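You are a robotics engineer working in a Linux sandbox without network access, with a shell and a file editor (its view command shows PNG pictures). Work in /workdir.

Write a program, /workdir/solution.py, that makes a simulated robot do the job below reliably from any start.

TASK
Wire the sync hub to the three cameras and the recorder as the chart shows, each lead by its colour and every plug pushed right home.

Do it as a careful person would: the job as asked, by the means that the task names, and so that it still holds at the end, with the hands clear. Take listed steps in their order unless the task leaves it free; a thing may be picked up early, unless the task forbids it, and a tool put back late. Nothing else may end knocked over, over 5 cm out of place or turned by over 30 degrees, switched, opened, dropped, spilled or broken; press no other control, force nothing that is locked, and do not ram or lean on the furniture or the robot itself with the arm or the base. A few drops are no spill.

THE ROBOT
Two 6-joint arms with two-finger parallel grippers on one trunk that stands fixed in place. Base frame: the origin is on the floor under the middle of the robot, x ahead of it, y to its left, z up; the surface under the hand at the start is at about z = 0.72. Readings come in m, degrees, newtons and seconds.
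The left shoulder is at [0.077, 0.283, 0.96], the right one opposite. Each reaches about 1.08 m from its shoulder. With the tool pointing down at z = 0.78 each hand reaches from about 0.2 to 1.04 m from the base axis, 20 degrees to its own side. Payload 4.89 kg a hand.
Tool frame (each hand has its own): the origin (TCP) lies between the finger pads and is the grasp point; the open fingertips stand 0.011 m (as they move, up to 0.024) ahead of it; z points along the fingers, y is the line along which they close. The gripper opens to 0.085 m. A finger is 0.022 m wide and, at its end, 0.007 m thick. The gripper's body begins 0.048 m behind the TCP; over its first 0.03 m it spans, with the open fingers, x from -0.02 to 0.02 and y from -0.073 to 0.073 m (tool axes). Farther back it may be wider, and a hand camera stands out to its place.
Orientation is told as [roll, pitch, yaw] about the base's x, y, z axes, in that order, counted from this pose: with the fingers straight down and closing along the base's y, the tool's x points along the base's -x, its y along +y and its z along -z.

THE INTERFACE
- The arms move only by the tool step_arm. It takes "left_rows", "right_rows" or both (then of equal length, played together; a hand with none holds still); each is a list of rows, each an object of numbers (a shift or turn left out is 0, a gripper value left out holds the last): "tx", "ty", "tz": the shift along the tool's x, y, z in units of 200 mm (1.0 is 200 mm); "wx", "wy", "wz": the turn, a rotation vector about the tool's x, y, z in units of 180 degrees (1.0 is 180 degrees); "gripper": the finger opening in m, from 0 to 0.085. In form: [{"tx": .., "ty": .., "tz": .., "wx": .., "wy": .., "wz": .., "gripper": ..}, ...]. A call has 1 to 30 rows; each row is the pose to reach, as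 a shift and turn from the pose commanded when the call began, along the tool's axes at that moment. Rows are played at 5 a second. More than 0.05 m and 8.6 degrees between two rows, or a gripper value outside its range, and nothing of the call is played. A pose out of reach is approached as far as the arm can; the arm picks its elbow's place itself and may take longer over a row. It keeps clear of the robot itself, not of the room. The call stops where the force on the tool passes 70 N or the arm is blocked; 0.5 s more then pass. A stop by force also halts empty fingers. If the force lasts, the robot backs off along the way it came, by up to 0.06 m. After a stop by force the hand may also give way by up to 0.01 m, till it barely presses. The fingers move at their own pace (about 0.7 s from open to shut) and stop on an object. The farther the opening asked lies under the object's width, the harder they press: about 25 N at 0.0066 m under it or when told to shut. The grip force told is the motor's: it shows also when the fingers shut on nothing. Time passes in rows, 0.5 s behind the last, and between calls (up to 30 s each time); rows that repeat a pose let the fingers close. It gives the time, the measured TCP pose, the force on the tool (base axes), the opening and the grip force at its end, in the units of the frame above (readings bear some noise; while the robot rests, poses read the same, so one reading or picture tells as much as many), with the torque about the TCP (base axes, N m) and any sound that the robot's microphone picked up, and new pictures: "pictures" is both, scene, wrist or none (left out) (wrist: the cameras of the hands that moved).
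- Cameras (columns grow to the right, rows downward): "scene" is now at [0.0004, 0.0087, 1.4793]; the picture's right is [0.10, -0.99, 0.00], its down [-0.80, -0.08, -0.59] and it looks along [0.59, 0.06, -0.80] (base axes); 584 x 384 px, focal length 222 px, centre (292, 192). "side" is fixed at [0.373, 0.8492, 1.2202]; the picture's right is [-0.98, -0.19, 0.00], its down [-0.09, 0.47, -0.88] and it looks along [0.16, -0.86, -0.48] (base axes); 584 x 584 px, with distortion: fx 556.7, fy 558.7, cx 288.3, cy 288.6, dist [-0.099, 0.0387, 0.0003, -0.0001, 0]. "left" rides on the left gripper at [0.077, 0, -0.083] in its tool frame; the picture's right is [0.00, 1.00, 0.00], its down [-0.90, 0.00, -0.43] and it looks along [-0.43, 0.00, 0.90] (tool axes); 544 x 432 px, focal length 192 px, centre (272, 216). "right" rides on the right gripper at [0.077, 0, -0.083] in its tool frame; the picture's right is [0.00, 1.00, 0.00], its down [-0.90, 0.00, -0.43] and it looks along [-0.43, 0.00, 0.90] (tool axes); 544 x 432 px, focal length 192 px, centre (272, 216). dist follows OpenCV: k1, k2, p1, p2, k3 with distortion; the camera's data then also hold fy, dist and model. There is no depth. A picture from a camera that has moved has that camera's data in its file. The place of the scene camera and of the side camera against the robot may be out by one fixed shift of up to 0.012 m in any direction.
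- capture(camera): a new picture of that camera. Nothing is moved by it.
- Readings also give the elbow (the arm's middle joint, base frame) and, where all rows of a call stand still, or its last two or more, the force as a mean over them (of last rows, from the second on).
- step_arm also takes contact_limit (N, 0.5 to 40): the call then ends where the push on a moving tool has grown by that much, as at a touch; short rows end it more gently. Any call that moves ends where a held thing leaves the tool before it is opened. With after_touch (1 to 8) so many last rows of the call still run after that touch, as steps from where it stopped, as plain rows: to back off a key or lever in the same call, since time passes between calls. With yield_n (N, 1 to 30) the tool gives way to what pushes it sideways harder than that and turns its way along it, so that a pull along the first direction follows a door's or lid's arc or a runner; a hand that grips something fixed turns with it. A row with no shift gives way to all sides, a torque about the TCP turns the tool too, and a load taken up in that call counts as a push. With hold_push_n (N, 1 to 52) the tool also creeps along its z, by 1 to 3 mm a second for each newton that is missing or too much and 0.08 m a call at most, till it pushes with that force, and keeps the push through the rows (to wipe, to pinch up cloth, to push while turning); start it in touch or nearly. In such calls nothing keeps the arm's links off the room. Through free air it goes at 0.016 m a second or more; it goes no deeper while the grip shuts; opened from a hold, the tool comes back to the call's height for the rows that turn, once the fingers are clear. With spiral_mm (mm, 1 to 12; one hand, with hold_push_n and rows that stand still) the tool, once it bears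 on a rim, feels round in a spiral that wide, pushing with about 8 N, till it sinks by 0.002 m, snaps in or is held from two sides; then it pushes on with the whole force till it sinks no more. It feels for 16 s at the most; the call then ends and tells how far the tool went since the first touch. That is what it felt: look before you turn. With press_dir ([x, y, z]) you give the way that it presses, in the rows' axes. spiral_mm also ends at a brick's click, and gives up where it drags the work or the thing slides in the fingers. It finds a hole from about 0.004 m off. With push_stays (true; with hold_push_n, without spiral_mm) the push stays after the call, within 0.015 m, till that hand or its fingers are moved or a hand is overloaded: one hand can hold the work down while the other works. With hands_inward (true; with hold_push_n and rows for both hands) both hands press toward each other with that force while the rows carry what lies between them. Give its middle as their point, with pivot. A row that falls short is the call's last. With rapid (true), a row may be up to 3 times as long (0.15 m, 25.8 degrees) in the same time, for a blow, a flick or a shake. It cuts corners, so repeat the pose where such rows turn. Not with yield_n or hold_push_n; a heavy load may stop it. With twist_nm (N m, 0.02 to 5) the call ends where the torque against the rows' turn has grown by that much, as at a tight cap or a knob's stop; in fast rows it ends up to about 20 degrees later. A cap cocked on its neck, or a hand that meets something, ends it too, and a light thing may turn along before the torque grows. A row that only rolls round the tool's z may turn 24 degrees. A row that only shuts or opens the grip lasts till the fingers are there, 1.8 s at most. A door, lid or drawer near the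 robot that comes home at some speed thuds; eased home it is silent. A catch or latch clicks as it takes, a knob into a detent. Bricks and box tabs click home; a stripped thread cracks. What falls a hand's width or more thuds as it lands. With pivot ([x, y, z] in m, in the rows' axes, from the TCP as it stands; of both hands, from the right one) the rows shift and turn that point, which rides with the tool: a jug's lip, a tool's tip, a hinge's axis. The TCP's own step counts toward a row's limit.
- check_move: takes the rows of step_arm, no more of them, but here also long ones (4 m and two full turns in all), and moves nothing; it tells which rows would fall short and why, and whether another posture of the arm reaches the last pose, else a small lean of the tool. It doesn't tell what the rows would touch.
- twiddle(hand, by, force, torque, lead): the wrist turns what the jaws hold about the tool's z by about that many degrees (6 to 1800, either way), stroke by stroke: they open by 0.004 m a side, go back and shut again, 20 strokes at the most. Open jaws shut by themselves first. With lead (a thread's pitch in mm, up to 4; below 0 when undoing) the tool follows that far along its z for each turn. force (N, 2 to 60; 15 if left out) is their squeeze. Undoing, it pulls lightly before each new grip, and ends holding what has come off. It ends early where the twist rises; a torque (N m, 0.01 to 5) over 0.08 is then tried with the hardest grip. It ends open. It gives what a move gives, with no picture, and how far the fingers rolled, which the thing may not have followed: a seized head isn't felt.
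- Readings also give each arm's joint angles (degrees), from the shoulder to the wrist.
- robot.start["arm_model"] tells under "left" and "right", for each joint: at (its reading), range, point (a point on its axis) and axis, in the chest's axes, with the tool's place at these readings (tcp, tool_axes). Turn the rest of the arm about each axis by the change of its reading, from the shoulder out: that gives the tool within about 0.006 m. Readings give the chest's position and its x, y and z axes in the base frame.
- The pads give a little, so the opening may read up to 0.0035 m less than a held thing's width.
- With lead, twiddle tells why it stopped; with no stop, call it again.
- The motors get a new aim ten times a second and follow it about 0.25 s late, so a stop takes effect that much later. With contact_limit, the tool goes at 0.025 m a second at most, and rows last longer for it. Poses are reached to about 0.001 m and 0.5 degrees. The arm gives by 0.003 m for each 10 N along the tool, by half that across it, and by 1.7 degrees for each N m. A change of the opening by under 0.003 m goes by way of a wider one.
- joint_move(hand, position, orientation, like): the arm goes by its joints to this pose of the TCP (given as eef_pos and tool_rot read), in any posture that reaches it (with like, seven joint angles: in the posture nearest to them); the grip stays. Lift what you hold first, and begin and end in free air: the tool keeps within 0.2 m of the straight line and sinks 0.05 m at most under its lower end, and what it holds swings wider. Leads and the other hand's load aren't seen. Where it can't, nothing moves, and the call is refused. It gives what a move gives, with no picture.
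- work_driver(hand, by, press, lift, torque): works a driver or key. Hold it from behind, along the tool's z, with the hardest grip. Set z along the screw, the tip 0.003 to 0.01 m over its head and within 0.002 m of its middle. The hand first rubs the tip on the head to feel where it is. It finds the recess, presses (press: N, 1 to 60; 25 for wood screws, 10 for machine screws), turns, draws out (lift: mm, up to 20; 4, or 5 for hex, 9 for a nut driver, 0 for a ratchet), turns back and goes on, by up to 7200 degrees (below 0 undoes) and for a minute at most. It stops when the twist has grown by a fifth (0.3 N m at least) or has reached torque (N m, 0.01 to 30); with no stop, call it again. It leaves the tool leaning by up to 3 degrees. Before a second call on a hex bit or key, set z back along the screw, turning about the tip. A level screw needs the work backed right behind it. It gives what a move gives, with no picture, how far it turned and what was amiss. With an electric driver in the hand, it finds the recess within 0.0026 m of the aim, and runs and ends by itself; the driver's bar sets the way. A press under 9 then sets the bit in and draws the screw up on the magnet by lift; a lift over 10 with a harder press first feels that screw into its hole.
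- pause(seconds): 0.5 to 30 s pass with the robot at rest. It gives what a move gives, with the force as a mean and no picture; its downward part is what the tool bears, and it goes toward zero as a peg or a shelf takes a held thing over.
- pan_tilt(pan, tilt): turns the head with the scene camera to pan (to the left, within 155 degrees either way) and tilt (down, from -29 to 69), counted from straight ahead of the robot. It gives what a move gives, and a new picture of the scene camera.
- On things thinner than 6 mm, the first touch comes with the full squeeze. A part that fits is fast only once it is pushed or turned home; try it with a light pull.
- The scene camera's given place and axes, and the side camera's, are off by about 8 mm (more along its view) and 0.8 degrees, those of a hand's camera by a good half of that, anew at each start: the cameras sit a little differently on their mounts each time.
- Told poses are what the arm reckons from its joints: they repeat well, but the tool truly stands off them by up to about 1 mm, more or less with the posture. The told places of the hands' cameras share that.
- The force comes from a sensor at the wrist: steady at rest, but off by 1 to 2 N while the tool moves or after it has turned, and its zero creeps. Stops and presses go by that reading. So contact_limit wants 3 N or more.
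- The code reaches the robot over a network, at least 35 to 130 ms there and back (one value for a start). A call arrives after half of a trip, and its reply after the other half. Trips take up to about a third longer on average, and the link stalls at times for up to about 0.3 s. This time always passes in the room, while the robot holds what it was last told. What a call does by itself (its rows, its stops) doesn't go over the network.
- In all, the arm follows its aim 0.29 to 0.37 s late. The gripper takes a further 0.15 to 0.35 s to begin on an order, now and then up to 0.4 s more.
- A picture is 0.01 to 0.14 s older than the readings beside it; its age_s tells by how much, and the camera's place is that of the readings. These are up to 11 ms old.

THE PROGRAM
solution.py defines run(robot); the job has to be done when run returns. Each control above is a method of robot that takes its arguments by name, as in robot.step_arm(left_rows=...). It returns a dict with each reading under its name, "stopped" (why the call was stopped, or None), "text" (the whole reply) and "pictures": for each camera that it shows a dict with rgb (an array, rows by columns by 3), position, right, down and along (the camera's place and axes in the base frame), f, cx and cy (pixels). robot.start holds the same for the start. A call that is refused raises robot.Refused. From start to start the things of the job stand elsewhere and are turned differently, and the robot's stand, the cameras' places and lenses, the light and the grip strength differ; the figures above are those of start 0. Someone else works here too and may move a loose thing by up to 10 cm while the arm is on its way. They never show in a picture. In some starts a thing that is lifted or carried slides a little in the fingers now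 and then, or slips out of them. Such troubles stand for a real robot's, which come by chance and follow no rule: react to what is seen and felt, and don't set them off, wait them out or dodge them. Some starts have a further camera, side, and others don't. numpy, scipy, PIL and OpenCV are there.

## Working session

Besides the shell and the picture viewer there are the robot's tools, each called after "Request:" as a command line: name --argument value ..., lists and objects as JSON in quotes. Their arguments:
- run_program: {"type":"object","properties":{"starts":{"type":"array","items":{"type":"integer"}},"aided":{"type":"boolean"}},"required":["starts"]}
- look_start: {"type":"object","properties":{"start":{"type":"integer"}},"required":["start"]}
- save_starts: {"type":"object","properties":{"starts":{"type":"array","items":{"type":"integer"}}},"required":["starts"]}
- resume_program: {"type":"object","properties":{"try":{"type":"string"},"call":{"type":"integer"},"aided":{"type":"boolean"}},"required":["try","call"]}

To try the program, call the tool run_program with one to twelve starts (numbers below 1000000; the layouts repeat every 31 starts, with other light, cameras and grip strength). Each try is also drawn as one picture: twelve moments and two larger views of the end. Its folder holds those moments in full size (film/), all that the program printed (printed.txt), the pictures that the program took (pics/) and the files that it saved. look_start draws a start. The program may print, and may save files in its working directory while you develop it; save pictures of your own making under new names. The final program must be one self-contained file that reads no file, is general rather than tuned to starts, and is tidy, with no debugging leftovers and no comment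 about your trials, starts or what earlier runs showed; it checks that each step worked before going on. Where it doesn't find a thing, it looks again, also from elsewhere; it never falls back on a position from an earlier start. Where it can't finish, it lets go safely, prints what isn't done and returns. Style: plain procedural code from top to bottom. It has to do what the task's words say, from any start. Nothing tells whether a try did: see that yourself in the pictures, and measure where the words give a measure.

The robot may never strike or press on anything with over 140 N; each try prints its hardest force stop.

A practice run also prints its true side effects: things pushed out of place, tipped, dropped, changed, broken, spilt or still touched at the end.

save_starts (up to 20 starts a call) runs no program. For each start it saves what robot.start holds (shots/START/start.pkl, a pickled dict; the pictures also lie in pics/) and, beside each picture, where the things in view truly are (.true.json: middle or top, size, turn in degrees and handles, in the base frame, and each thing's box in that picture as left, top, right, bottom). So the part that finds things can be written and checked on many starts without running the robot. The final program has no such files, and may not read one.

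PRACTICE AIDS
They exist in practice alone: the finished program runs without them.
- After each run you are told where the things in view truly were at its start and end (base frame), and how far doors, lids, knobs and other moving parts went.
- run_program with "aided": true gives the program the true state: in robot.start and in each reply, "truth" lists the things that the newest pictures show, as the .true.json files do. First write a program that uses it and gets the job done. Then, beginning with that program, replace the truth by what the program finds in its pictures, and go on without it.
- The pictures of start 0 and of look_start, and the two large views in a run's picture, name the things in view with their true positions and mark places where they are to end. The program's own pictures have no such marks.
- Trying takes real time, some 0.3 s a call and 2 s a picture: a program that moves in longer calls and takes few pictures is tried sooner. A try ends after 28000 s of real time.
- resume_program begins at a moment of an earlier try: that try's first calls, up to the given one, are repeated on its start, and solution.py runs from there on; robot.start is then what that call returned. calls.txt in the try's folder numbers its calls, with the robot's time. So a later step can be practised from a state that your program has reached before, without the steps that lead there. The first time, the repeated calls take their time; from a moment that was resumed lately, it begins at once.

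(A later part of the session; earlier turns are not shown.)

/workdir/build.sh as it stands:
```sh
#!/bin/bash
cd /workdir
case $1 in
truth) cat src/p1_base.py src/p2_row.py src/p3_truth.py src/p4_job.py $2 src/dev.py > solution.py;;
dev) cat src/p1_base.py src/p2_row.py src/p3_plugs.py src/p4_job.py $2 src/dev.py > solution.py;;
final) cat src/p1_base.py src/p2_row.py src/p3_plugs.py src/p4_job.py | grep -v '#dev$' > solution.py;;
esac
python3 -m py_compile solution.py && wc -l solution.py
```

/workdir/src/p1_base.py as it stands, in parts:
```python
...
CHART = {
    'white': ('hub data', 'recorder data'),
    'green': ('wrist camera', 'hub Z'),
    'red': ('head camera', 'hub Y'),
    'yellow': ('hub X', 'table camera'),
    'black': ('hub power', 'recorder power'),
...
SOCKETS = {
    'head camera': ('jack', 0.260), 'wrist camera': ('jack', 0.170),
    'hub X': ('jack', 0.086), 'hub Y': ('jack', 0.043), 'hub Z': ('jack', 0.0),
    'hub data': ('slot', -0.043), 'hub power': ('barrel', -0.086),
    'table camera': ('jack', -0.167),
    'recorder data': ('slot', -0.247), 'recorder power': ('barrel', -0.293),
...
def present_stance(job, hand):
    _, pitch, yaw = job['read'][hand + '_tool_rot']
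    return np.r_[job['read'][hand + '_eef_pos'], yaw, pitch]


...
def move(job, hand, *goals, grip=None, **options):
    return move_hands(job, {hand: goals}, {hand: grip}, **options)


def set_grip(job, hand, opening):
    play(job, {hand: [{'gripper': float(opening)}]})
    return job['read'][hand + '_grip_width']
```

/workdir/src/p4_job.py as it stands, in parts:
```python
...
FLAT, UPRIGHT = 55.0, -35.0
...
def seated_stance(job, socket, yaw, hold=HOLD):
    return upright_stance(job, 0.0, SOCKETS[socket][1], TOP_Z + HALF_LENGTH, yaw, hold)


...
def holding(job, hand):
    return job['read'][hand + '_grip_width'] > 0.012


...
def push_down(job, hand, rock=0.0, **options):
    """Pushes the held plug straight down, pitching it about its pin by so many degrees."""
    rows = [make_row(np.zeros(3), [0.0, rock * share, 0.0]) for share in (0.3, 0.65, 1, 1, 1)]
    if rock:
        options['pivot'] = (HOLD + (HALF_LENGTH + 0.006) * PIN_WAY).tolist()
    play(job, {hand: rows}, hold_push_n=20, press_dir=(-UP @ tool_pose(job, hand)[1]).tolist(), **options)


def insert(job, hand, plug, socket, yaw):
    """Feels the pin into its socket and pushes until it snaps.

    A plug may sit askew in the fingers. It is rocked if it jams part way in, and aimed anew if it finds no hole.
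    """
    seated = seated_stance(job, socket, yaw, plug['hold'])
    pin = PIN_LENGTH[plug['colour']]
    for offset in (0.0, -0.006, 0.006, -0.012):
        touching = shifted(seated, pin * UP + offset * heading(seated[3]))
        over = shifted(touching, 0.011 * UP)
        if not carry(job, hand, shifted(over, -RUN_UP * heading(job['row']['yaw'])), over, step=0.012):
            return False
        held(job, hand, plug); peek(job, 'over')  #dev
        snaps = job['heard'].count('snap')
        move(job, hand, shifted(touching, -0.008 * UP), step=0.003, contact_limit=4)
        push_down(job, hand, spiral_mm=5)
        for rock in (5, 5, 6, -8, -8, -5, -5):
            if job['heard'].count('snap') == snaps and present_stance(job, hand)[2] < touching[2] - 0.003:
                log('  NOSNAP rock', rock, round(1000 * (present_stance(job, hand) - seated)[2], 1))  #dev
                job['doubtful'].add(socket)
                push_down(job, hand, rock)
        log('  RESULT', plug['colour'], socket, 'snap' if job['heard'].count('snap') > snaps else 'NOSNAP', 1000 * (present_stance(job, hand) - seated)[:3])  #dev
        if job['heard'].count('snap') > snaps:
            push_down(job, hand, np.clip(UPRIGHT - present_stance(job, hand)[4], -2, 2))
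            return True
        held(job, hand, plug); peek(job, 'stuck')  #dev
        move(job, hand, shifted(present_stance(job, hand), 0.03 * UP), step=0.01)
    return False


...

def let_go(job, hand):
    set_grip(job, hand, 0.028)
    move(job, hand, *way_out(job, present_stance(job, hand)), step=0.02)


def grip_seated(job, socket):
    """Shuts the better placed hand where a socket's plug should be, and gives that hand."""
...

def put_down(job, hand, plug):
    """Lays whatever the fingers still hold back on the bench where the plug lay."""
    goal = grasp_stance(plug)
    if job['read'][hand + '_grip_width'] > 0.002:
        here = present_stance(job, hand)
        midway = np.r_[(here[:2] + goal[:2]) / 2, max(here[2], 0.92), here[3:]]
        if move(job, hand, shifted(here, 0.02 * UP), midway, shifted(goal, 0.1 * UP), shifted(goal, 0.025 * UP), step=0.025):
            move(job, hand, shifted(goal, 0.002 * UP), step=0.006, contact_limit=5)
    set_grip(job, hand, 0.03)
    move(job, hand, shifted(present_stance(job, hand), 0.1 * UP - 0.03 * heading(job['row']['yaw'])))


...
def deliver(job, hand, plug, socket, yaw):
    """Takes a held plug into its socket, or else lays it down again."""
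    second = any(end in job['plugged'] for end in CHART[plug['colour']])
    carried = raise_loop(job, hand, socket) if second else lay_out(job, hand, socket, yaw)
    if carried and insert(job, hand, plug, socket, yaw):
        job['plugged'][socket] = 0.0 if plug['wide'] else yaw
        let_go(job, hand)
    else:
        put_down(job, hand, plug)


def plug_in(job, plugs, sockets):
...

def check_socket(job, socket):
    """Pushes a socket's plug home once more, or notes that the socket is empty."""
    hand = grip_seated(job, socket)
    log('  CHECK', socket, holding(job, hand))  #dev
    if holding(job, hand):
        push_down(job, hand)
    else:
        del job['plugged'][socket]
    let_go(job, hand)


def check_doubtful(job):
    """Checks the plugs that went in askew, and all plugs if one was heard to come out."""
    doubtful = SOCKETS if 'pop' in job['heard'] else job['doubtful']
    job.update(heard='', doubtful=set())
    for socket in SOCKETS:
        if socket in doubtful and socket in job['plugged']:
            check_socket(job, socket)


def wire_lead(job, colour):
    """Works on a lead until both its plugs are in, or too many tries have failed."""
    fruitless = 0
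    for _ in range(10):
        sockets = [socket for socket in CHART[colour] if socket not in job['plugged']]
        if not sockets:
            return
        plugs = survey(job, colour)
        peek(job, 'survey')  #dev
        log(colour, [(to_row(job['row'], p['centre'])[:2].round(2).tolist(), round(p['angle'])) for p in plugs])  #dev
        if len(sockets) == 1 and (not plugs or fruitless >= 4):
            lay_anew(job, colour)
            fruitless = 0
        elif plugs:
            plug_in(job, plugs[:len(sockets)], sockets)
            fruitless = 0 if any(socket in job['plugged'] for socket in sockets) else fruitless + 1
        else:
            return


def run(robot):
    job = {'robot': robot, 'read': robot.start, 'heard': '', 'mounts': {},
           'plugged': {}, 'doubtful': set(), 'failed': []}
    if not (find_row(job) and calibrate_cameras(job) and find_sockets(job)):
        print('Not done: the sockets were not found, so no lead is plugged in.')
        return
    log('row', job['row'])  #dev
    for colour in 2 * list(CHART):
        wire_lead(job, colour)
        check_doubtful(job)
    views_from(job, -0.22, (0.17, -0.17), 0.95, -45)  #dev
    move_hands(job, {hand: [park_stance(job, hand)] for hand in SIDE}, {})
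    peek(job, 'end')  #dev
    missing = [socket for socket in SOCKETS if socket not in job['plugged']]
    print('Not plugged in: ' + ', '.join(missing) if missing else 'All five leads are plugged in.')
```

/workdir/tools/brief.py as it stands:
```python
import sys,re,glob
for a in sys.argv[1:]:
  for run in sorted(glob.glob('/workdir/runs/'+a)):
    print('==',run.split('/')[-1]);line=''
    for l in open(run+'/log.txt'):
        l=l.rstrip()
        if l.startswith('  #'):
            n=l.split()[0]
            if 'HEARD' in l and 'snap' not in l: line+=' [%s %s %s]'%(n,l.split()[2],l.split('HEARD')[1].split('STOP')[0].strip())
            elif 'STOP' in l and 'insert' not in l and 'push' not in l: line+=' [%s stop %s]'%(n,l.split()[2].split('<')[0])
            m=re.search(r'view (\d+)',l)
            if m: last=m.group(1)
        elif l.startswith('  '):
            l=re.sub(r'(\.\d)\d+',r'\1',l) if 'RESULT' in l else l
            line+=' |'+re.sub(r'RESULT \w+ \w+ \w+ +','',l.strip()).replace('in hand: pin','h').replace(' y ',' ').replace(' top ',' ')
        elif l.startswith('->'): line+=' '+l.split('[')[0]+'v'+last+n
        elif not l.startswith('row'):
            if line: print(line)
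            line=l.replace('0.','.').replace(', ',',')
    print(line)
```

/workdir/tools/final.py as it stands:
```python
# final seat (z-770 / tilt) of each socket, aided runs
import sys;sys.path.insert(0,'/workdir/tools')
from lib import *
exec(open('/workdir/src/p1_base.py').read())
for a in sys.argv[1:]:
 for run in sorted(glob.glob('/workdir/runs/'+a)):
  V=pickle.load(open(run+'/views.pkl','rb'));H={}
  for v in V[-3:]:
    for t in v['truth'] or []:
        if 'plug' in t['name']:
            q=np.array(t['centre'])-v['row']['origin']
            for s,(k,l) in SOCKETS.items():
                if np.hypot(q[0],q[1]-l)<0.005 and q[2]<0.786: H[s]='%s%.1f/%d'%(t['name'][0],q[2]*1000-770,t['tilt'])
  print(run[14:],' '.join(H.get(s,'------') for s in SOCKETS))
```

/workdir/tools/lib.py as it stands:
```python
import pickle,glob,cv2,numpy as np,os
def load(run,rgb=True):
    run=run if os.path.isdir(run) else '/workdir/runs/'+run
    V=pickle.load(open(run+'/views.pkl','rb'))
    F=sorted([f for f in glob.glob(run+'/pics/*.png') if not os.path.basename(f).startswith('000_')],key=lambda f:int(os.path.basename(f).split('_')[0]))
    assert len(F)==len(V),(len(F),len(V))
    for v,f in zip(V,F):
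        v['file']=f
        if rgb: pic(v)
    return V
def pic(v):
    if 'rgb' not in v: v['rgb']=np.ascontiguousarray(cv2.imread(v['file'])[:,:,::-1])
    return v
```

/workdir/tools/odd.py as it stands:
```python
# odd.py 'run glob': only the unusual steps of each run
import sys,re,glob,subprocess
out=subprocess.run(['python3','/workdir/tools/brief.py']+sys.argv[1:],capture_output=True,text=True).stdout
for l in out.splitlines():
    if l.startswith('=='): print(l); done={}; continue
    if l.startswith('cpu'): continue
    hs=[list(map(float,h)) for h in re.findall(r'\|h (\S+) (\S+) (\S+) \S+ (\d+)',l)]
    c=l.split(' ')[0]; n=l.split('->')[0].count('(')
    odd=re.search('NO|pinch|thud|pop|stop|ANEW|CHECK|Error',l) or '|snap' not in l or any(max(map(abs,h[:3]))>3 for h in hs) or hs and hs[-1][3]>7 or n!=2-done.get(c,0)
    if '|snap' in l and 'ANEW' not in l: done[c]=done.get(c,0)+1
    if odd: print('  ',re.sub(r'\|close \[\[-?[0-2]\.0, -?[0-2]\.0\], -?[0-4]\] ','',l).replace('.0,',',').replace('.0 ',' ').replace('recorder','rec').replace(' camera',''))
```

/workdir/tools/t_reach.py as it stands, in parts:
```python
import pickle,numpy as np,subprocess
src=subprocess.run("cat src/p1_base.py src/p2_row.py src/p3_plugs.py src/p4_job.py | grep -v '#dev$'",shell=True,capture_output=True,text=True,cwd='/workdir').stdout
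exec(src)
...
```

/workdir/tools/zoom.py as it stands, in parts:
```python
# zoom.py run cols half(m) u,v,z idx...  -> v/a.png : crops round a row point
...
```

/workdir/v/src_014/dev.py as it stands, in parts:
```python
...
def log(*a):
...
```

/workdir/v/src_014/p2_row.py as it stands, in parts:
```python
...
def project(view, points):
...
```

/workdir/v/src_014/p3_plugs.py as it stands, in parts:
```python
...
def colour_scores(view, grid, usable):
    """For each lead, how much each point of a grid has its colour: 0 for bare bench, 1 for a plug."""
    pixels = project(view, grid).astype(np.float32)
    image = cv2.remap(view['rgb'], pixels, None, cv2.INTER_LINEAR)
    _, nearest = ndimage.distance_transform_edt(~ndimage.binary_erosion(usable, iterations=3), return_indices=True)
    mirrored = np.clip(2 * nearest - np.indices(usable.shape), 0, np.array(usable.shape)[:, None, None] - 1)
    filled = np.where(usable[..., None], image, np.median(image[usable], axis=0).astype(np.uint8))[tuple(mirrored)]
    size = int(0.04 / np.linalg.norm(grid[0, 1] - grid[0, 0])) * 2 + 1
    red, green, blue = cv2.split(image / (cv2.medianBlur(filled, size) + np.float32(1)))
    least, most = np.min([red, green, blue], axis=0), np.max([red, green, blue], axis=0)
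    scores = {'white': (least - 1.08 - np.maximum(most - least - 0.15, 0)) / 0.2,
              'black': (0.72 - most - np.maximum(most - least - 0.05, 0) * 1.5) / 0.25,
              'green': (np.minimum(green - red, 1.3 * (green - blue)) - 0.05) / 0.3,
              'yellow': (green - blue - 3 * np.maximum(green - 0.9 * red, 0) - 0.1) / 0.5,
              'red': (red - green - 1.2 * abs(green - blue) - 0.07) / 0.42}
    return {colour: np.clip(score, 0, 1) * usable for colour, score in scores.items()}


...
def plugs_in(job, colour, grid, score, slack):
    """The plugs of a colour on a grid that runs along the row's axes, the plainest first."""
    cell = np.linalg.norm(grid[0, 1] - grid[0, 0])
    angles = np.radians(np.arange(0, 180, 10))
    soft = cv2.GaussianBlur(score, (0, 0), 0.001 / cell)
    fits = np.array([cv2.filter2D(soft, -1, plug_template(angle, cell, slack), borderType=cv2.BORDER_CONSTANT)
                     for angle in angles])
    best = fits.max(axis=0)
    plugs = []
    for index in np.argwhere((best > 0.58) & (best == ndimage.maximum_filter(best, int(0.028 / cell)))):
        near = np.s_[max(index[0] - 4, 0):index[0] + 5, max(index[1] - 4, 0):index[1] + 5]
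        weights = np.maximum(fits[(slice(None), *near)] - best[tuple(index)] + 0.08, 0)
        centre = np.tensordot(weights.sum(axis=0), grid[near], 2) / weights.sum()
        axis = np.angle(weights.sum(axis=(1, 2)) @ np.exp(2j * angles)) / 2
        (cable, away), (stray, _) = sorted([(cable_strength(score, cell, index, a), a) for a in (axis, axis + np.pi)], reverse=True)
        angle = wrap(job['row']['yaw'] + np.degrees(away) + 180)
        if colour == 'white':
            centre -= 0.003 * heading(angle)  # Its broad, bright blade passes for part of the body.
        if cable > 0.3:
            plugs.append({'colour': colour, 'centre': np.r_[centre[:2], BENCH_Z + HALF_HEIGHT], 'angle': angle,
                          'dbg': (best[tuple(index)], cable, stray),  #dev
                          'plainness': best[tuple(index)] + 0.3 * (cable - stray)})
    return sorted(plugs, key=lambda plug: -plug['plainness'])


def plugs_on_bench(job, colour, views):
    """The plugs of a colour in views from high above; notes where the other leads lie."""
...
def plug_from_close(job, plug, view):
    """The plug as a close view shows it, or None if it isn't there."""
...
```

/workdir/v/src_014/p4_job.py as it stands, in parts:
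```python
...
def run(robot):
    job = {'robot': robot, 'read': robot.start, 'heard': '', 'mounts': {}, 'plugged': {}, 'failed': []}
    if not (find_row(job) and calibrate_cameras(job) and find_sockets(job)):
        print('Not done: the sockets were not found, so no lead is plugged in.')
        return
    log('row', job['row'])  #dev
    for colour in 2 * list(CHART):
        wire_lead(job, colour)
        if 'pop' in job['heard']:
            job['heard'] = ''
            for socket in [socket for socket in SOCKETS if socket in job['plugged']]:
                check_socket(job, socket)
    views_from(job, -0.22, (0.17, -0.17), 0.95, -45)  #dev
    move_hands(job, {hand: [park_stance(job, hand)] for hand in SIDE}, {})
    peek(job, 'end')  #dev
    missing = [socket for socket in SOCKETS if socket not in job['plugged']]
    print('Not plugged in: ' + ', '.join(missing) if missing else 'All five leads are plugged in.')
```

```bash
cd /workdir; rm -rf v/src_017; cp -r src v/src_017; python3 tools/final.py '017_*'; python3 tools/odd.py '017_*' | cut -c1-330
```

```text
017_start65 r5.0/0 g5.0/0 y5.0/1 r5.0/1 g5.0/0 w8.0/0 b7.0/1 y5.0/0 w8.0/4 b7.0/2
017_start81 r5.0/0 g5.0/0 y5.0/0 r5.0/0 g5.0/0 w8.0/0 b7.0/2 y5.0/0 w8.0/0 b7.0/0
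017_start82 r5.0/0 g5.0/0 y5.0/0 r5.0/0 g5.0/0 w7.0/0 b7.0/1 y5.0/1 w7.0/0 b7.0/0
017_start83 r5.0/0 g5.0/0 y5.0/1 r5.0/1 g5.0/1 w8.0/0 b7.0/1 y5.0/0 w8.0/0 b7.0/0
017_start84 r5.0/0 g5.0/0 y5.0/0 r5.0/1 g5.0/0 w8.0/0 b8.0/3 y5.0/0 w8.0/0 b7.0/1
017_start85 r5.0/0 g5.0/0 y5.0/1 r5.0/0 g5.0/0 w8.0/0 b7.0/0 y5.0/0 w8.0/0 b8.0/1
017_start87 r5.0/1 g5.0/0 y5.0/0 r5.0/1 g5.0/0 w8.0/1 b7.0/2 y5.0/1 w8.0/1 b7.0/0
017_start88 r5.0/0 g5.0/0 y5.0/0 r5.0/0 g5.0/1 w8.0/0 b7.0/1 y5.0/0 w8.0/1 b7.0/2
== 017_start65
   white [([-.2,-.16],-92),([-.18,.33],86)] -> rec data right 90 Rv11#18 |h 2.2 -0.3 0.3 177 90 |h 1.8 -0.1 -0 -180 10 |snap [1.3, 0.9, 1.9]
   green [([-.09,.18],97),([-.06,-.31],-83)] -> wrist left -30 Lv29#66 |pinch 0.0299 [-0.16, 0.24]
   black [([-.05,.33],87),([-.1,-.15],-90)] -> rec power right 30 Rv87#219 |pinch 0.0299 [-0.16, -0.15]
   black [([-.14,-.15],-89),([-.04,.33],85),([-.19,.51],4)] -> rec power right 30 Rv91#231 |close [[-1, -2.0], 5] |h -0.2 -0.3 0.3 -178 90 |h -1.1 -0.3 -0.5 120 0 |snap [-0.9, -1.5, -0.9]
   black [([-.36,-.19],177),([-.19,.51],4)] -> hub power right 0 Lv101#257 |h 1 -0 0.5 -79 90 |h 0.5 0.7 -1.5 0 1 |snap [-1.4, 0, 0.4]
== 017_start81
== 017_start82
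   green [([-.06,.14],92),([-.04,-.34],-88)] -> wrist left -30 Lv29#65 |pinch 0.0299 [-0.16, 0.14]
== 017_start83
   green [([-.05,-.14],-92),([-.04,.35],90)] -> wrist left -30 Lv29#66 |pinch 0.0299 [-0.15, 0.33]
== 017_start84
   green [([-.13,.14],112),([-.09,-.33],-86)] -> wrist left -30 Lv29#65 |pinch 0.03 [-0.21, 0.13]
   green [([-.2,.13],109),([-.09,-.33],-86)] -> wrist left -30 Lv33#77 |h 0.3 -0.3 0.9 24 90 [#88 carry<lay_out thud] |h -0.4 -0.7 0.6 60 0 |snap [-0.9, 0.1, -0.8]
   green [([-.31,.07],158)] -> hub Z right 0 Lv43#102 |h 16.1 -4 2.3 94 90
   green [] |ANEW wrist [#130 carry<lay_anew pop] |h 0.3 0.1 0.3 59 1 |snap [-1.4, 0.7, 0.0]
   green [([-.33,.07],154)] -> hub Z left 0 Lv60#147 |NOGRIP [0, -0, -0.0] 0.0213
   green [([-.33,.07],152)] -> hub Z left 0 Lv65#160 |pinch 0.03 [-0.38, 0.05]
   red [([-.39,.14],-179)] -> hub Y left 0 Lv87#219 |h -10.3 -0.2 4.5 53 91 |h -11.1 0.2 3.7 179 2 |NOSNAP rock 5 -2.2 |NOSNAP rock 5 -2.3 |NOSNAP rock 6 -2.1 |NOSNAP rock -8 -1.3 |NOSNAP rock -8 -2.5 |NOSNAP rock -5 -3.7 |NOSNAP rock -5 -5.3 |NOSNAP [-1, -0.5, -6.3] |h -9.9 0.1 3.9 -180 11 |h -10.3 0 4 180 2 |NOSNAP rock 5 3.1 
   red [([-.38,.14],179)] -> hub Y left 0 Lv109#298 |h -1 -0.5 4.5 -175 82 |h -1 0.2 4.9 -180 8 |NOSNAP rock 5 4.4 |NOSNAP rock 5 1.1 |snap [7.6, -0.2, 0.7] |CHECK hub Y True
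== 017_start85
   white [([-.15,.28],80),([-.2,-.19],-93)] -> rec data right 90 Lv11#18 |h 1.9 -0.2 1 -8 90 [#27 stop carry]
== 017_start87
== 017_start88
   green [([-.1,.21],94),([-.05,-.28],-82)] -> wrist left -30 Lv29#65 |pinch 0.03 [-0.17, 0.21]
```

```bash
cd /workdir && python3 tools/brief.py '017_start84' | sed -n 4,14p | cut -c1-700; grep -n -B3 -A12 "#27 t" runs/017_start85/log.txt | cut -c1-230; python3 tools/show.py 017_start84 4 0.8 37 38 42 44 45 46 47 48 | tail -1
```

```text
green [([-.13,.14],112),([-.09,-.33],-86)] -> wrist camera left -30.0 Lv29#65 |pinch 0.03 [-0.21, 0.13]
green [([-.2,.13],109),([-.09,-.33],-86)] -> wrist camera left -30.0 Lv33#77 |close [[-1.0, 0.0], 0] |h 0.3 -0.3 0.9 24.0 90 [#88 carry<lay_out thud] |h -0.4 -0.7 0.6 60.0 0 |snap [-0.9, 0.1, -0.8]
green [([-.31,.07],158)] -> hub Z right 0.0 Lv43#102 |close [[-1.0, 0.0], -1] |h 16.1 -4.0 2.3 94.0 90
green [] |ANEW wrist camera [#130 carry<lay_anew pop] |h 0.3 0.1 0.3 59.0 1 |snap [-1.4, 0.7, 0.0]
green [([-.33,.07],154)] -> hub Z left 0.0 Lv60#147 |close [[-1.0, 1.0], 0] |NOGRIP [0.0, -0.0, -0.0] 0.0213
green [([-.33,.07],152)] -> hub Z left 0.0 Lv65#160 |pinch 0.03 [-0.38, 0.05]
green [([-.34,.05],142)] -> hub Z right 0.0 Lv69#172 |close [[-1.0, 1.0], 0] |h -1.0 0.6 1.6 -125.0 91 |h -0.8 -0.5 1.5 -91.0 2 |snap [0.6, -0.0, -1.5]
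red [([-.28,.31],90),([-.28,-.18],-90)] -> head camera left -30.0 Lv77#194 |close [[0.0, 1.0], 0] |h -0.7 -0.4 0.5 0.0 90 |h -0.5 -0.0 0.7 60.0 1 |snap [-0.6, 0.4, -0.6]
red [([-.39,.14],-179)] -> hub Y left 0.0 Lv87#219 |close [[-1.0, 0.0], -1] |h -10.3 -0.2 4.5 53.0 91 |h -11.1 0.2 3.7 179.0 2 |NOSNAP rock 5 -2.2 |NOSNAP rock 5 -2.3 |NOSNAP rock 6 -2.1 |NOSNAP rock -8 -1.3 |NOSNAP rock -8 -2.5 |NOSNAP rock -5 -3.7 |NOSNAP rock -5 -5.3 |NOSNAP [-1.0, -0.5, -6.3] |h -9.9 0.1 3.9 -180.0 11 |h -10.3 0.0 4.0 180.0 2 |NOSNAP rock 5 3.1 |NOSNAP rock 5 4.2 |NOSNAP rock 6 5.0 |NOSNAP rock -8 5.6 |NOSNAP rock -8 4.5 |NOSNAP rock -5 2.9 |NOSNAP rock -5 1.2 |NOSNAP [-7.5, 4.2, -0.6] |h -10.5 0.4 4.2 180.0 10 |h -10.4 -0.3 3.7 180.0 2 |NOSNAP rock 5 -5.2 |NOSNAP rock 5 -4.8 |NOSNAP rock 6 -4.4 |NOSNAP rock -8 -3.8 |NOSNAP rock -8 -4.4 |NOSNAP rock -5 -5.3 |NOSNAP rock 
red [([-.38,.14],179)] -> hub Y left 0.0 Lv109#298 |close [[-1.0, 0.0], -1] |h -1.0 -0.5 4.5 -175.0 82 |h -1.0 0.2 4.9 -180.0 8 |NOSNAP rock 5 4.4 |NOSNAP rock 5 1.1 |snap [7.6, -0.2, 0.7] |CHECK hub Y True
yellow [([-.16,.27],88),([-.17,-.22],-86)] -> table camera right 30.0 Rv117#329 |close [[0.0, -0.0], 0] |h -0.0 0.0 0.6 -177.0 90 |h -0.3 -0.6 0.1 120.0 0 |snap [-0.1, -0.7, -0.9]
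29-  #25 t28 set_grip<grasp r [715.7, 69.8, 746.5] [-0.3, 55.2, -98.3] F[0.1, 0.8, 0.3] w18.7  
30-  #26 view 14 right held<plug_in
31-  in hand: pin 1.9 y -0.2 top 1.0 -8.0 90
32:  #27 t31 carry<lay_out r [688.4, -10.5, 903.0] [-0.3, 32.1, -98.9] F[1.2, -0.3, -1.1] w0.0  STOP row 9 (right hand): the held thing left the tool; the commanded pose is now the
33-  #28 t32 set_grip<put_down r [687.6, -8.6, 903.6] [0.1, 32.6, -98.7] F[0.4, -0.1, 0.1] w30.0  
34-  #29 t34 put_down<deliver r [657.6, -8.6, 1003.8] [0.2, 32.6, -98.6] F[-0.5, -0.2, -0.2] w30.0  
35-  #30 t37 views_from<survey l [687.7, -0.1, 1010.7] [-0.1, 5.2, 0.1] F[-0.3, -0.6, -0.1] w85.0 r [687.3, -400.3, 1010.0] [0.0, 5.1, 0.1] F[1.1, -3.0, -1.5] w84.6  
36-  #31 view 15 left views_from<survey
37-  #32 view 16 right views_from<survey
38-  #33 view 17 side peek<wire_lead
39-white [([-0.16, 0.29], 88), ([-0.2, -0.19], -92)]
40--> recorder data right 90.0 L
41-  #34 t42 plug_in<wire_lead r [705.6, 51.2, 801.4] [-0.1, 25.3, -92.5] F[-0.6, -1.0, 0.2] w84.6 l [589.5, 350.2, 1050.4] [0.1, 0.0, -0.4] F[-0.3, -0.3, 0.2] w85.0  
42-  #35 view 18 right plug_in<wire_lead
43-  #36 t43 grasp<plug_in r [704.5, 69.4, 785.4] [0.3, 54.5, -92.5] F[0.1, 0.5, 0.6] w84.6  
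44-  #37 view 19 right grasp<plug_in
```

View /workdir/v/a.png

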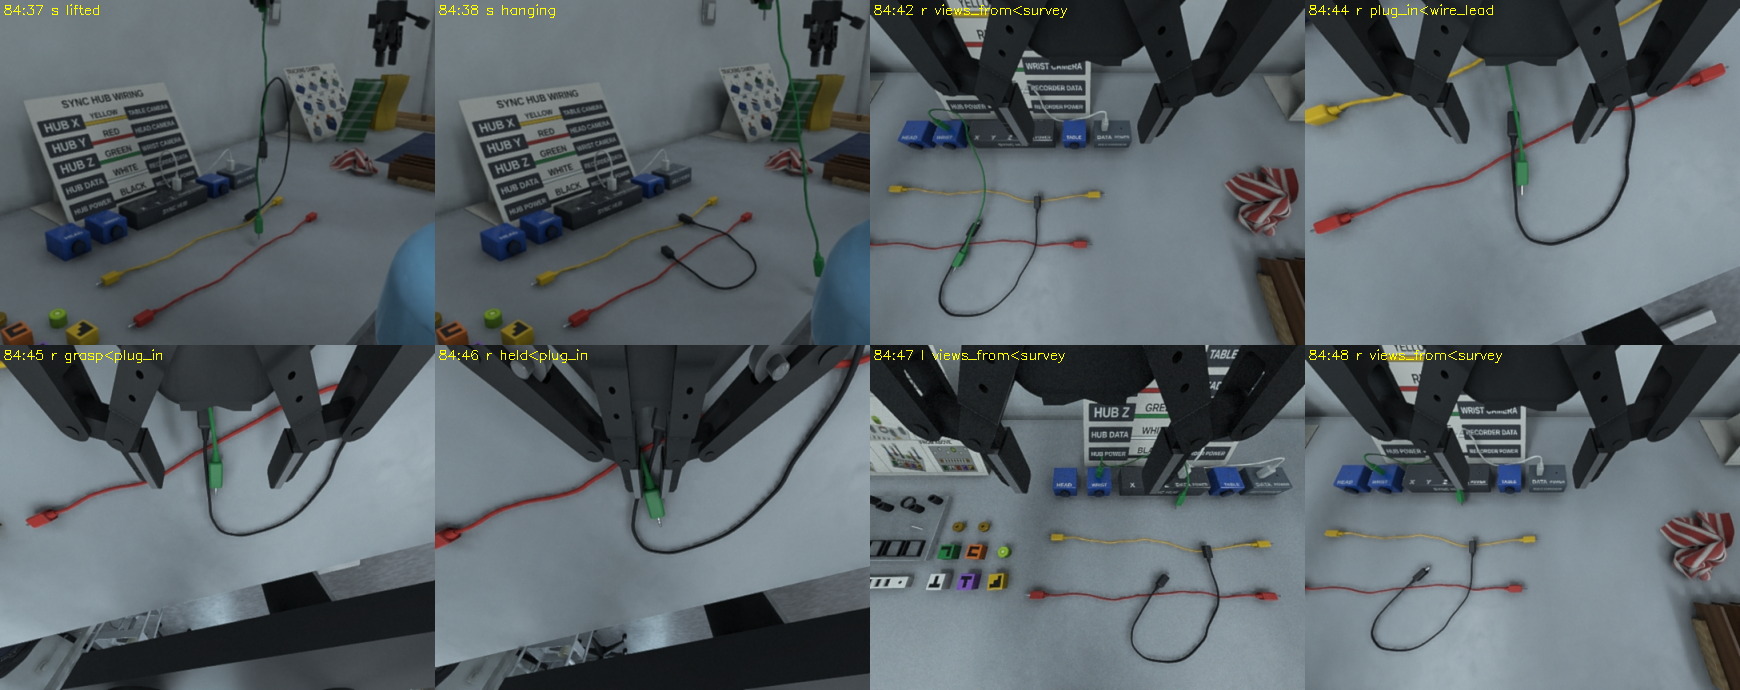

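```bash
cd /workdir && cat tools/t_det.py; grep -h "^\(white\|black\|green\|red\|yellow\) \[" runs/01[4-7]_*/log.txt | python3 -c "
import sys,re,collections
c=collections.Counter()
for l in sys.stdin:
    for m in re.findall(r'\[(-?[\d.]+), (-?[\d.]+)\], (-?\d+)',l):
        if abs(float(m[1]))>0.38: c[(l.split()[0],)+m[:2]]+=1
print(c)"; python3 tools/zoom.py 017_start65 2 0.1 "(-0.19,0.51,0.73)" 89 99
```

```text
# detector statistics on survey views of aided runs
import sys;sys.path.insert(0,'/workdir/tools')
from lib import *
src=''.join(open('/workdir/src/%s.py'%n).read() for n in('p1_base','p2_row','p3_plugs'))
src=src.replace("'dbg': (best[tuple(index)], cable, stray),","'dbg': (best[tuple(index)], cable, stray),'prof':prof(score,cell,index,away),")
exec(src)
def prof(score,cell,index,angle):
    along = np.arange(0.016, 0.066, 0.003)[:, None]
    across = np.linspace(-1, 1, 15) * (0.3 * along - 0.002)
    points = np.stack([along * np.sin(angle) + across * np.cos(angle), along * np.cos(angle) - across * np.sin(angle)], -1)
    return sample(score, index[::-1] + points / cell).max(axis=1)
R=[]
for run in sorted(glob.glob('/workdir/runs/'+sys.argv[1])):
    V=load(run,False); L=open(run+'/log.txt').read().splitlines()
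    for k,l in enumerate(L):
        if l.split(' ')[0] in CHART:
            c=l.split(' ')[0]; i=int(L[k-1].split('view ')[1].split()[0]); W=[pic(V[i-2]),pic(V[i-1])]
            job=dict(row=W[0]['row']); T=[t for v in W for t in v['truth'] if t['name']==c+' plug']
            for p in plugs_on_bench(job,c,W):
                R.append((run[-2:],i,c,any(np.linalg.norm((t['centre']-p['centre'])[:2])<0.015 for t in T),p['dbg'],p['prof']))
            for v in W: del v['rgb']
pickle.dump(R,open('/tmp/det.pkl','wb'))
for c in CHART:
    for ok in(True,False):
        A=np.array([[*r[4],np.sort(r[5])[2]] for r in R if r[2]==c and r[3]==ok])
        if len(A): print(c,ok,len(A),'min',A.min(0).round(2),'max',A.max(0).round(2),'low3rd',np.sort(A[:,3])[:4].round(2))
Counter({('black', '-0.19', '0.51'): 3, ('yellow', '-0.16', '-0.39'): 2, ('yellow', '-0.06', '-0.39'): 1})
```

View /workdir/v/a.png

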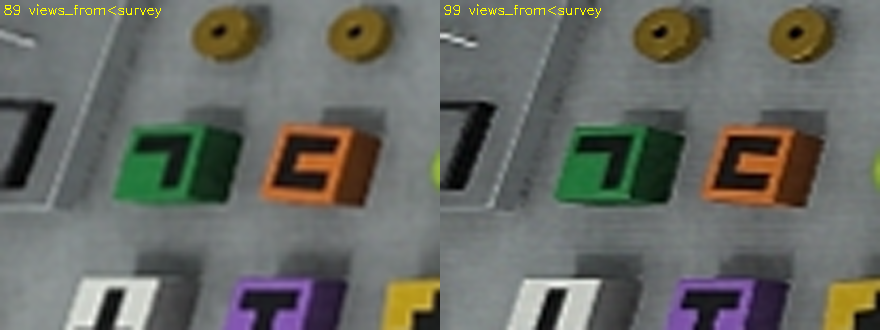

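```bash
cd /workdir && timeout 570 python3 tools/t_det.py '01[67]_*'; python3 -c "
import pickle,numpy as np
R=pickle.load(open('/tmp/det.pkl','rb'))
for r in R:
    if not r[3] or r[4][0]<0.7 or r[4][1]<0.7: print(r[:4],np.round(r[4],2),(r[5]*10).round().astype(int))
"
```

```text
white True 66 min [0.75 0.45 0.   0.  ] max [0.96 1.   0.   1.  ] low3rd [0.   0.21 0.23 0.24]
green True 83 min [0.78 0.44 0.   0.  ] max [0.96 1.   0.   0.91] low3rd [0.   0.09 0.17 0.19]
red True 61 min [0.88 1.   0.   0.49] max [0.94 1.   0.   0.88] low3rd [0.49 0.58 0.59 0.61]
yellow True 60 min [0.78 0.83 0.   0.33] max [0.95 1.   0.   0.85] low3rd [0.33 0.35 0.37 0.37]
black True 66 min [0.78 0.82 0.   0.35] max [0.97 1.   0.   1.  ] low3rd [0.35 0.49 0.53 0.57]
black False 4 min [0.59 0.87 0.   0.  ] max [0.61 1.   0.   1.  ] low3rd [0. 0. 0. 1.]
('65', 87, 'black', False) [0.61 1.   0.  ] [10 10 10 10 10 10 10 10 10 10 10 10 10 10 10 10 10]
('65', 101, 'black', False) [0.59 1.   0.  ] [ 9  0  0  0  0  0  0  0  0  5  7  7  9  8  9 10 10]
('73', 29, 'green', True) [0.94 0.44 0.  ] [10 10 10  6  4  3  1  0  1  1  1  1  1  2  2  3  3]
('65', 91, 'black', False) [0.59 0.87 0.  ] [ 5  0  0  0  0  0  0  0  0  4  7  7  7  7 10 10  9]
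('65', 101, 'black', False) [0.59 1.   0.  ] [ 7  0  0  0  0  0  0  0  0  5  5  7  8  8 10  9 10]
('87', 11, 'white', True) [0.95 0.45 0.  ] [10 10 10 10  8  7  9  7  2  0  0  0  0  0  1  2  3]
```

```bash
cd /workdir && python3 tools/show.py 016_start69 4 0.8 12 13 22 23 31 35 44 45; python3 - <<'EOF'
import sys;sys.path.insert(0,'/workdir/tools')
from lib import *
exec(''.join(open('/workdir/src/%s.py'%n).read() for n in('p1_base','p2_row','p3_plugs')))
V=load('016_start69',False)
for i in (10,12,13,20,22,23,27,31,35,44,45):
    v=pic(V[i])
    for t in v['truth']:
        if t['name']=='white plug' and t['centre'][2]<0.74:
            u=project(v,np.array(t['centre'])+[0,0,.007]).round().astype(int)
            w=v['rgb'][max(u[1]-30,0):u[1]+30,max(u[0]-30,0):u[0]+30].reshape(-1,3)
            print(i,v['tag'][:10],v['rgb'][u[1],u[0]],np.median(w,0))
EOF
```

```text
10 views_from [242 254 254] [165. 184. 200.]
10 views_from [236 254 255] [167. 183. 200.]
12 plug_in<wi [241 253 254] [161. 179. 196.]Traceback (most recent call last):
  File "<stdin>", line 11, in <module>
IndexError: index 734 is out of bounds for axis 0 with size 432
```

View /workdir/v/a.png

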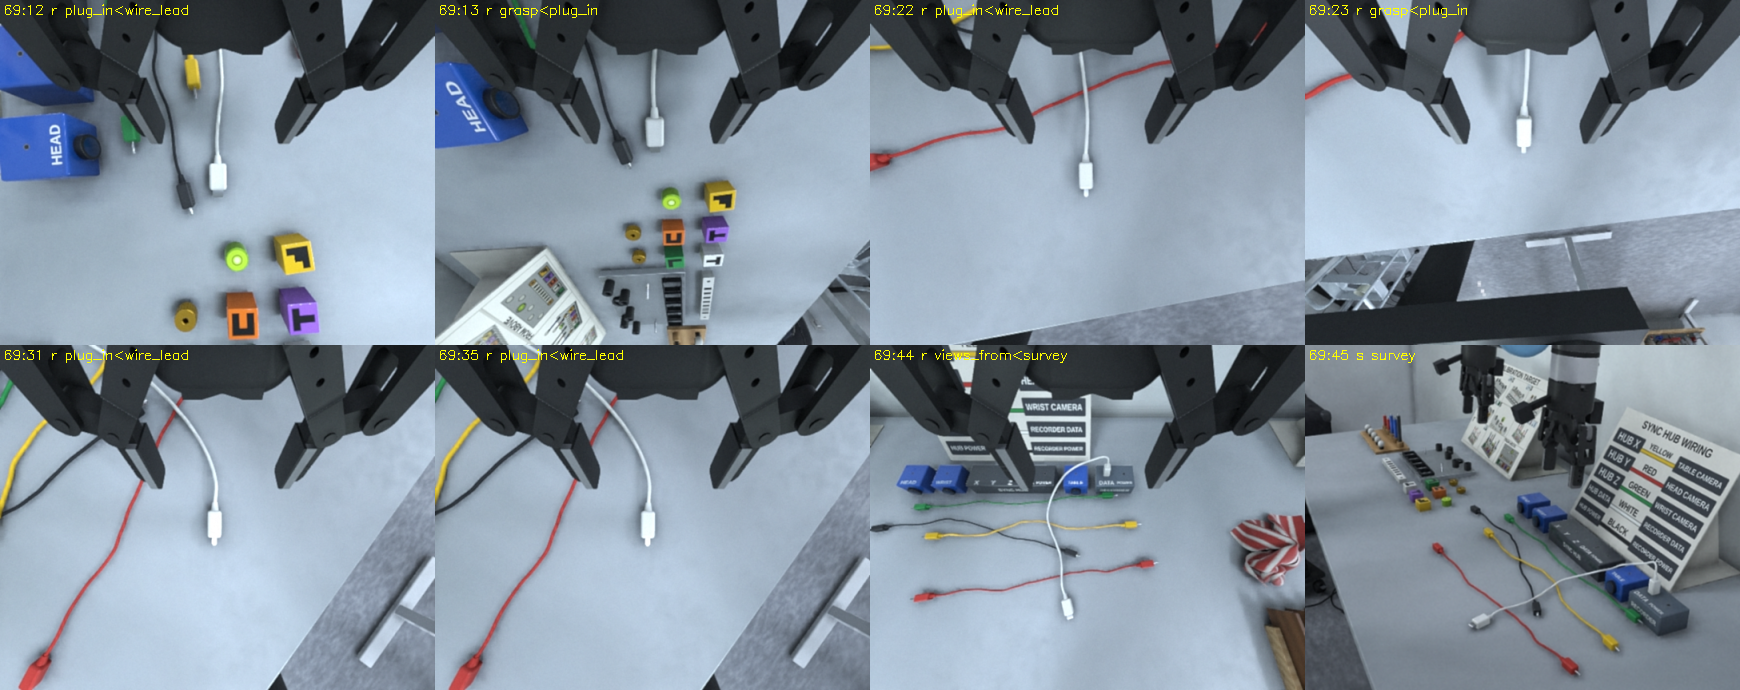

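```bash
cd /workdir && python3 - <<'EOF'
p='src/p3_plugs.py'
s=open(p).read()
s=s.replace('''    red, green, blue = cv2.split(image / (cv2.medianBlur(filled, size) + np.float32(1)))
    least, most = np.min([red, green, blue], axis=0), np.max([red, green, blue], axis=0)
''','''    ratios = image / (cv2.medianBlur(filled, size) + np.float32(1))
    red, green, blue = cv2.split(ratios)
    overexposed = image > 245
    least, most = (ratios + overexposed).min(axis=2), ratios.max(axis=2)
''',1)
s=s.replace("(best > 0.58)","(best > 0.64)",1)
open(p,'w').write(s)
EOF
cat > tools/t_gain.py <<'EOF'
# t_gain.py colour gains runs.. : detection of a colour's plugs under changed gain
import sys;sys.path.insert(0,'/workdir/tools')
from lib import *
exec(''.join(open('/workdir/src/%s.py'%n).read() for n in('p1_base','p2_row','p3_plugs')))
c=sys.argv[1]
for run in sys.argv[3:]:
  V=load(run,False)
  for g in eval(sys.argv[2]):
    out=[]
    for i,v in enumerate(V):
        if 'tool' not in v or 'held' in v['tag'] or 'find_so' in v['tag'] or all(s in v['plugged'] for s in CHART[c]): continue
        if next(k for k in CHART if not all(s in v['plugged'] for s in CHART[k]))!=c: continue
        v=dict(pic(v));v['rgb']=np.clip(v['rgb']*g,0,255).astype(np.uint8);job=dict(row=v['row'])
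        T=[t for t in v['truth'] if t['name']==c+' plug' and t['centre'][2]<0.74]
        if 'survey' in v['tag']:
            if v['camera']=='left': w=v; continue
            out+=['S'+'/'.join('%d:%d%s'%(p['dbg'][0]*100,p['dbg'][1]*10,'' if any(np.linalg.norm((t['centre']-p['centre'])[:2])<0.015 for t in T+w['truth']) else 'F') for p in plugs_on_bench(job,c,[w,v]))]
        else:
            t=min(T,key=lambda t:np.linalg.norm(t['centre']-v['place']))
            p=plug_from_close(job,dict(colour=c,centre=np.array(t['centre'])),v)
            out+=['%d:%d(%.1f)'%(p['dbg'][0]*100,p['dbg'][1]*10,1000*np.linalg.norm((p['centre']-t['centre'])[:2])) if p else 'MISS']
    print(run[4:],g,int(np.median(v['rgb'][50:200].max(2))),*out[:9])
EOF
python3 - <<'EOF'
import sys;sys.path.insert(0,'/workdir/tools')
from lib import *
R=[]
for run in sorted(glob.glob('/workdir/runs/01[4-7]_*')):
    V=load(run,False)
    R+=[(int(np.median(pic(V[i])['rgb'][50:200].max(2))),run[14:]) for i in (9,10)]
print(sorted(R)[:6],sorted(R)[-6:])
EOF
timeout 500 python3 tools/t_gain.py white "(1.0,1.1,1.2)" 016_start69 017_start87
```

```text
[(89, '016_start76'), (106, '014_start51'), (119, '014_start48'), (121, '016_start67'), (124, '015_start80'), (125, '015_start70')] [(167, '017_start85'), (171, '017_start82'), (171, '017_start83'), (181, '016_start79'), (206, '015_start69'), (206, '016_start69')]Traceback (most recent call last):
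  File "/workdir/tools/t_gain.py", line 22, in <module>
    print(run[4:],g,int(np.median(v['rgb'][50:200].max(2))),*out[:9])
                                  ~^^^^^^^
KeyError: 'rgb'
```

```bash
cd /workdir && sed -i "s/np.median(v\['rgb'\]/np.median(w['rgb']/" tools/t_gain.py; timeout 250 python3 tools/t_gain.py white "(1.0,1.1,1.2)" 016_start69;  timeout 100 python3 tools/t_gain.py white "(1.0,1.3,1.45)" 016_start79 017_start82; for c in black green; do timeout 100 python3 tools/t_gain.py $c "(0.7,1.0)" 016_start76;  timeout 100 python3 tools/t_gain.py $c "(1.0,1.2)" 016_start69; done; for c in yellow red; do timeout 100 python3 tools/t_gain.py $c "(1.0,1.2)" 016_start69; done
```

```text
start69 1.0 169 S94:10 91:10(3.8) 88:10(1.9) S81:10 86:10(1.3) 87:10(1.2) S80:10 87:10(1.4) S79:10
start69 1.1 185 S93:10 91:10(3.6) 88:10(1.9) S84:10 87:10(1.3) 89:10(1.1) S84:10 88:10(1.5) S83:10
start69 1.2 202 S93:10 91:10(3.5) 89:10(1.8) S89:10 88:10(1.4) 90:10(1.0) S87:10 89:10(1.5) S86:10
start79 1.0 155 S91:10/90:10 80:10(0.6) 88:10(0.4) S77:10 89:10(2.2) 87:10(1.4)
start79 1.3 201 S94:10/90:10 81:10(0.6) 88:10(0.4) S86:10 89:10(2.2) 87:10(1.2)
start79 1.45 224 S96:10/90:10/85:10F/76:10F/73:10F/74:10F 81:10(0.6) 89:10(0.4) S80:10/69:10F/71:10F 89:10(2.3) 88:10(1.0)
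start82 1.0 127 S94:10/91:10 76:10(1.4) 90:10(1.2) S78:10 87:10(0.3) 87:10(2.9)
start82 1.3 165 S93:10/92:10 78:10(1.4) 90:10(1.2) S80:10 87:10(0.3) 88:10(2.9)
start82 1.45 184 S94:10/92:10/67:10F 85:10(1.8) 90:10(1.2) S84:10 87:10(0.3) 88:10(2.9)
start76 0.7 65 S95:10/92:10 82:10(1.9) 84:10(2.1) S89:10 90:10(1.2) 89:10(1.2)
start76 1.0 94 S95:10/92:10 82:10(1.9) 84:10(2.3) S88:10 90:10(1.1) 89:10(1.2)
start69 1.0 160 S95:10/93:10 87:10(2.3) 88:10(1.9) S89:10 91:10(1.9) 91:10(1.7)
start69 1.2 192 S95:10/93:10 87:10(2.3) 88:10(1.9) S89:10 91:10(1.9) 91:10(1.7)
start76 0.7 61 S94:10/94:10 91:10(1.8) 91:10(0.6) S94:10 91:10(2.8) 90:10(2.4)
start76 1.0 88 S94:10/94:10 91:10(1.8) 91:10(0.6) S94:10 91:10(2.9) 90:10(2.4)
start69 1.0 165 S94:10/94:10 91:10(2.9) S93:10/93:10 92:10(2.0) 91:10(1.0) S92:10 90:10(2.7) 90:10(1.8)
start69 1.2 198 S94:10/94:10 91:10(2.9) S93:10/93:10 92:10(2.0) 91:10(1.0) S92:10 90:10(2.7) 90:10(1.8)
start69 1.0 165 S92:10/91:10 90:10(2.5) 90:10(1.5) S89:10 89:10(2.1) 88:10(1.1)
start69 1.2 198 S92:10/91:10 90:10(2.5) 90:10(1.5) S89:10 89:10(2.3) 88:10(1.3)
start69 1.0 175 S91:10/90:10 92:10(2.6) 91:10(1.9) S93:10 91:10(2.1) 91:10(1.3)
start69 1.2 210 S91:10/90:10 92:10(2.6) 91:10(1.9) S93:10 91:10(2.1) 91:10(1.3)
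```

```bash
cd /workdir && python3 - <<'EOF'
p='src/p3_plugs.py'
s=open(p).read()
s=s.replace('''    overexposed = image > 245
    least, most = (ratios + overexposed).min(axis=2), ratios.max(axis=2)
''','''    most = ratios.max(axis=2)
    overexposed = (image > 245) & (most[..., None] > 1.06)
    least = (ratios + overexposed).min(axis=2)
''',1)
open(p,'w').write(s)
p='src/p4_job.py'
s=open(p).read()
def rep(a,b):
    global s
    assert a in s,a
    s=s.replace(a,b,1)
rep('''                job['doubtful'].add(socket)
''','')
rep('''            push_down(job, hand, np.clip(UPRIGHT - present_stance(job, hand)[4], -2, 2))
            return True
''','''            push_down(job, hand)
            return True
''')
rep('''def put_down(job, hand, plug):''','''def press_home(job, hand, socket):
    """Pushes a squarely gripped plug right home and lets go; empty fingers mean an empty socket."""
    if holding(job, hand):
        push_down(job, hand)
    else:
        log('  NOPLUG', socket)  #dev
        del job['plugged'][socket]
    let_go(job, hand)


def put_down(job, hand, plug):''')
rep('''        job['plugged'][socket] = 0.0 if plug['wide'] else yaw
        let_go(job, hand)
''','''        job['plugged'][socket] = 0.0 if plug['wide'] else yaw
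        set_grip(job, hand, 0.028)
        move(job, hand, seated_stance(job, socket, yaw), step=0.008)
        set_grip(job, hand, 0)
        press_home(job, hand, socket)
''')
rep('''"""Takes a held plug into its socket, or else lays it down again."""''','''"""Takes a held plug into its socket and presses it home with a fresh grip, or else lays it down again."""''')
a=s.index('def check_socket'); b=s.index('def wire_lead')
s=s[:a]+'''def check_sockets(job):
    """If a plug was heard to come out, feels for every plug and pushes it home once more."""
    if 'pop' in job['heard']:
        job['heard'] = ''
        for socket in [socket for socket in SOCKETS if socket in job['plugged']]:
            log('  CHECK', socket)  #dev
            press_home(job, grip_seated(job, socket), socket)


'''+s[b:]
rep('''        let_go(job, hand)
        check_socket(job, socket)
''','''        let_go(job, hand)
        press_home(job, grip_seated(job, socket), socket)
''')
rep('check_doubtful(job)','check_sockets(job)')
rep('''    job = {'robot': robot, 'read': robot.start, 'heard': '', 'mounts': {},
           'plugged': {}, 'doubtful': set(), 'failed': []}
''','''    job = {'robot': robot, 'read': robot.start, 'heard': '', 'mounts': {}, 'plugged': {}, 'failed': []}
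''')
open(p,'w').write(s)
EOF
./build.sh dev; timeout 100 python3 tools/t_gain.py white "(1.45,)" 016_start79 017_start82; timeout 100 python3 tools/t_gain.py white "(1.0,1.2)" 016_start69
```

```text
944 solution.py
start79 1.45 224 S90:10 81:10(0.6) 89:10(0.4) S80:10 89:10(2.3) 88:10(1.0)
start82 1.45 184 S94:10/92:10 85:10(1.8) 90:10(1.2) S81:10 87:10(0.3) 88:10(2.9)
start69 1.0 169 S94:10 91:10(3.8) 88:10(1.9) S81:10 86:10(1.3) 87:10(1.2) S80:10 87:10(1.4) S79:10
start69 1.2 202 S93:10 91:10(3.5) 89:10(1.8) S89:10 88:10(1.4) 90:10(1.0) S87:10 89:10(1.5) S86:10
```

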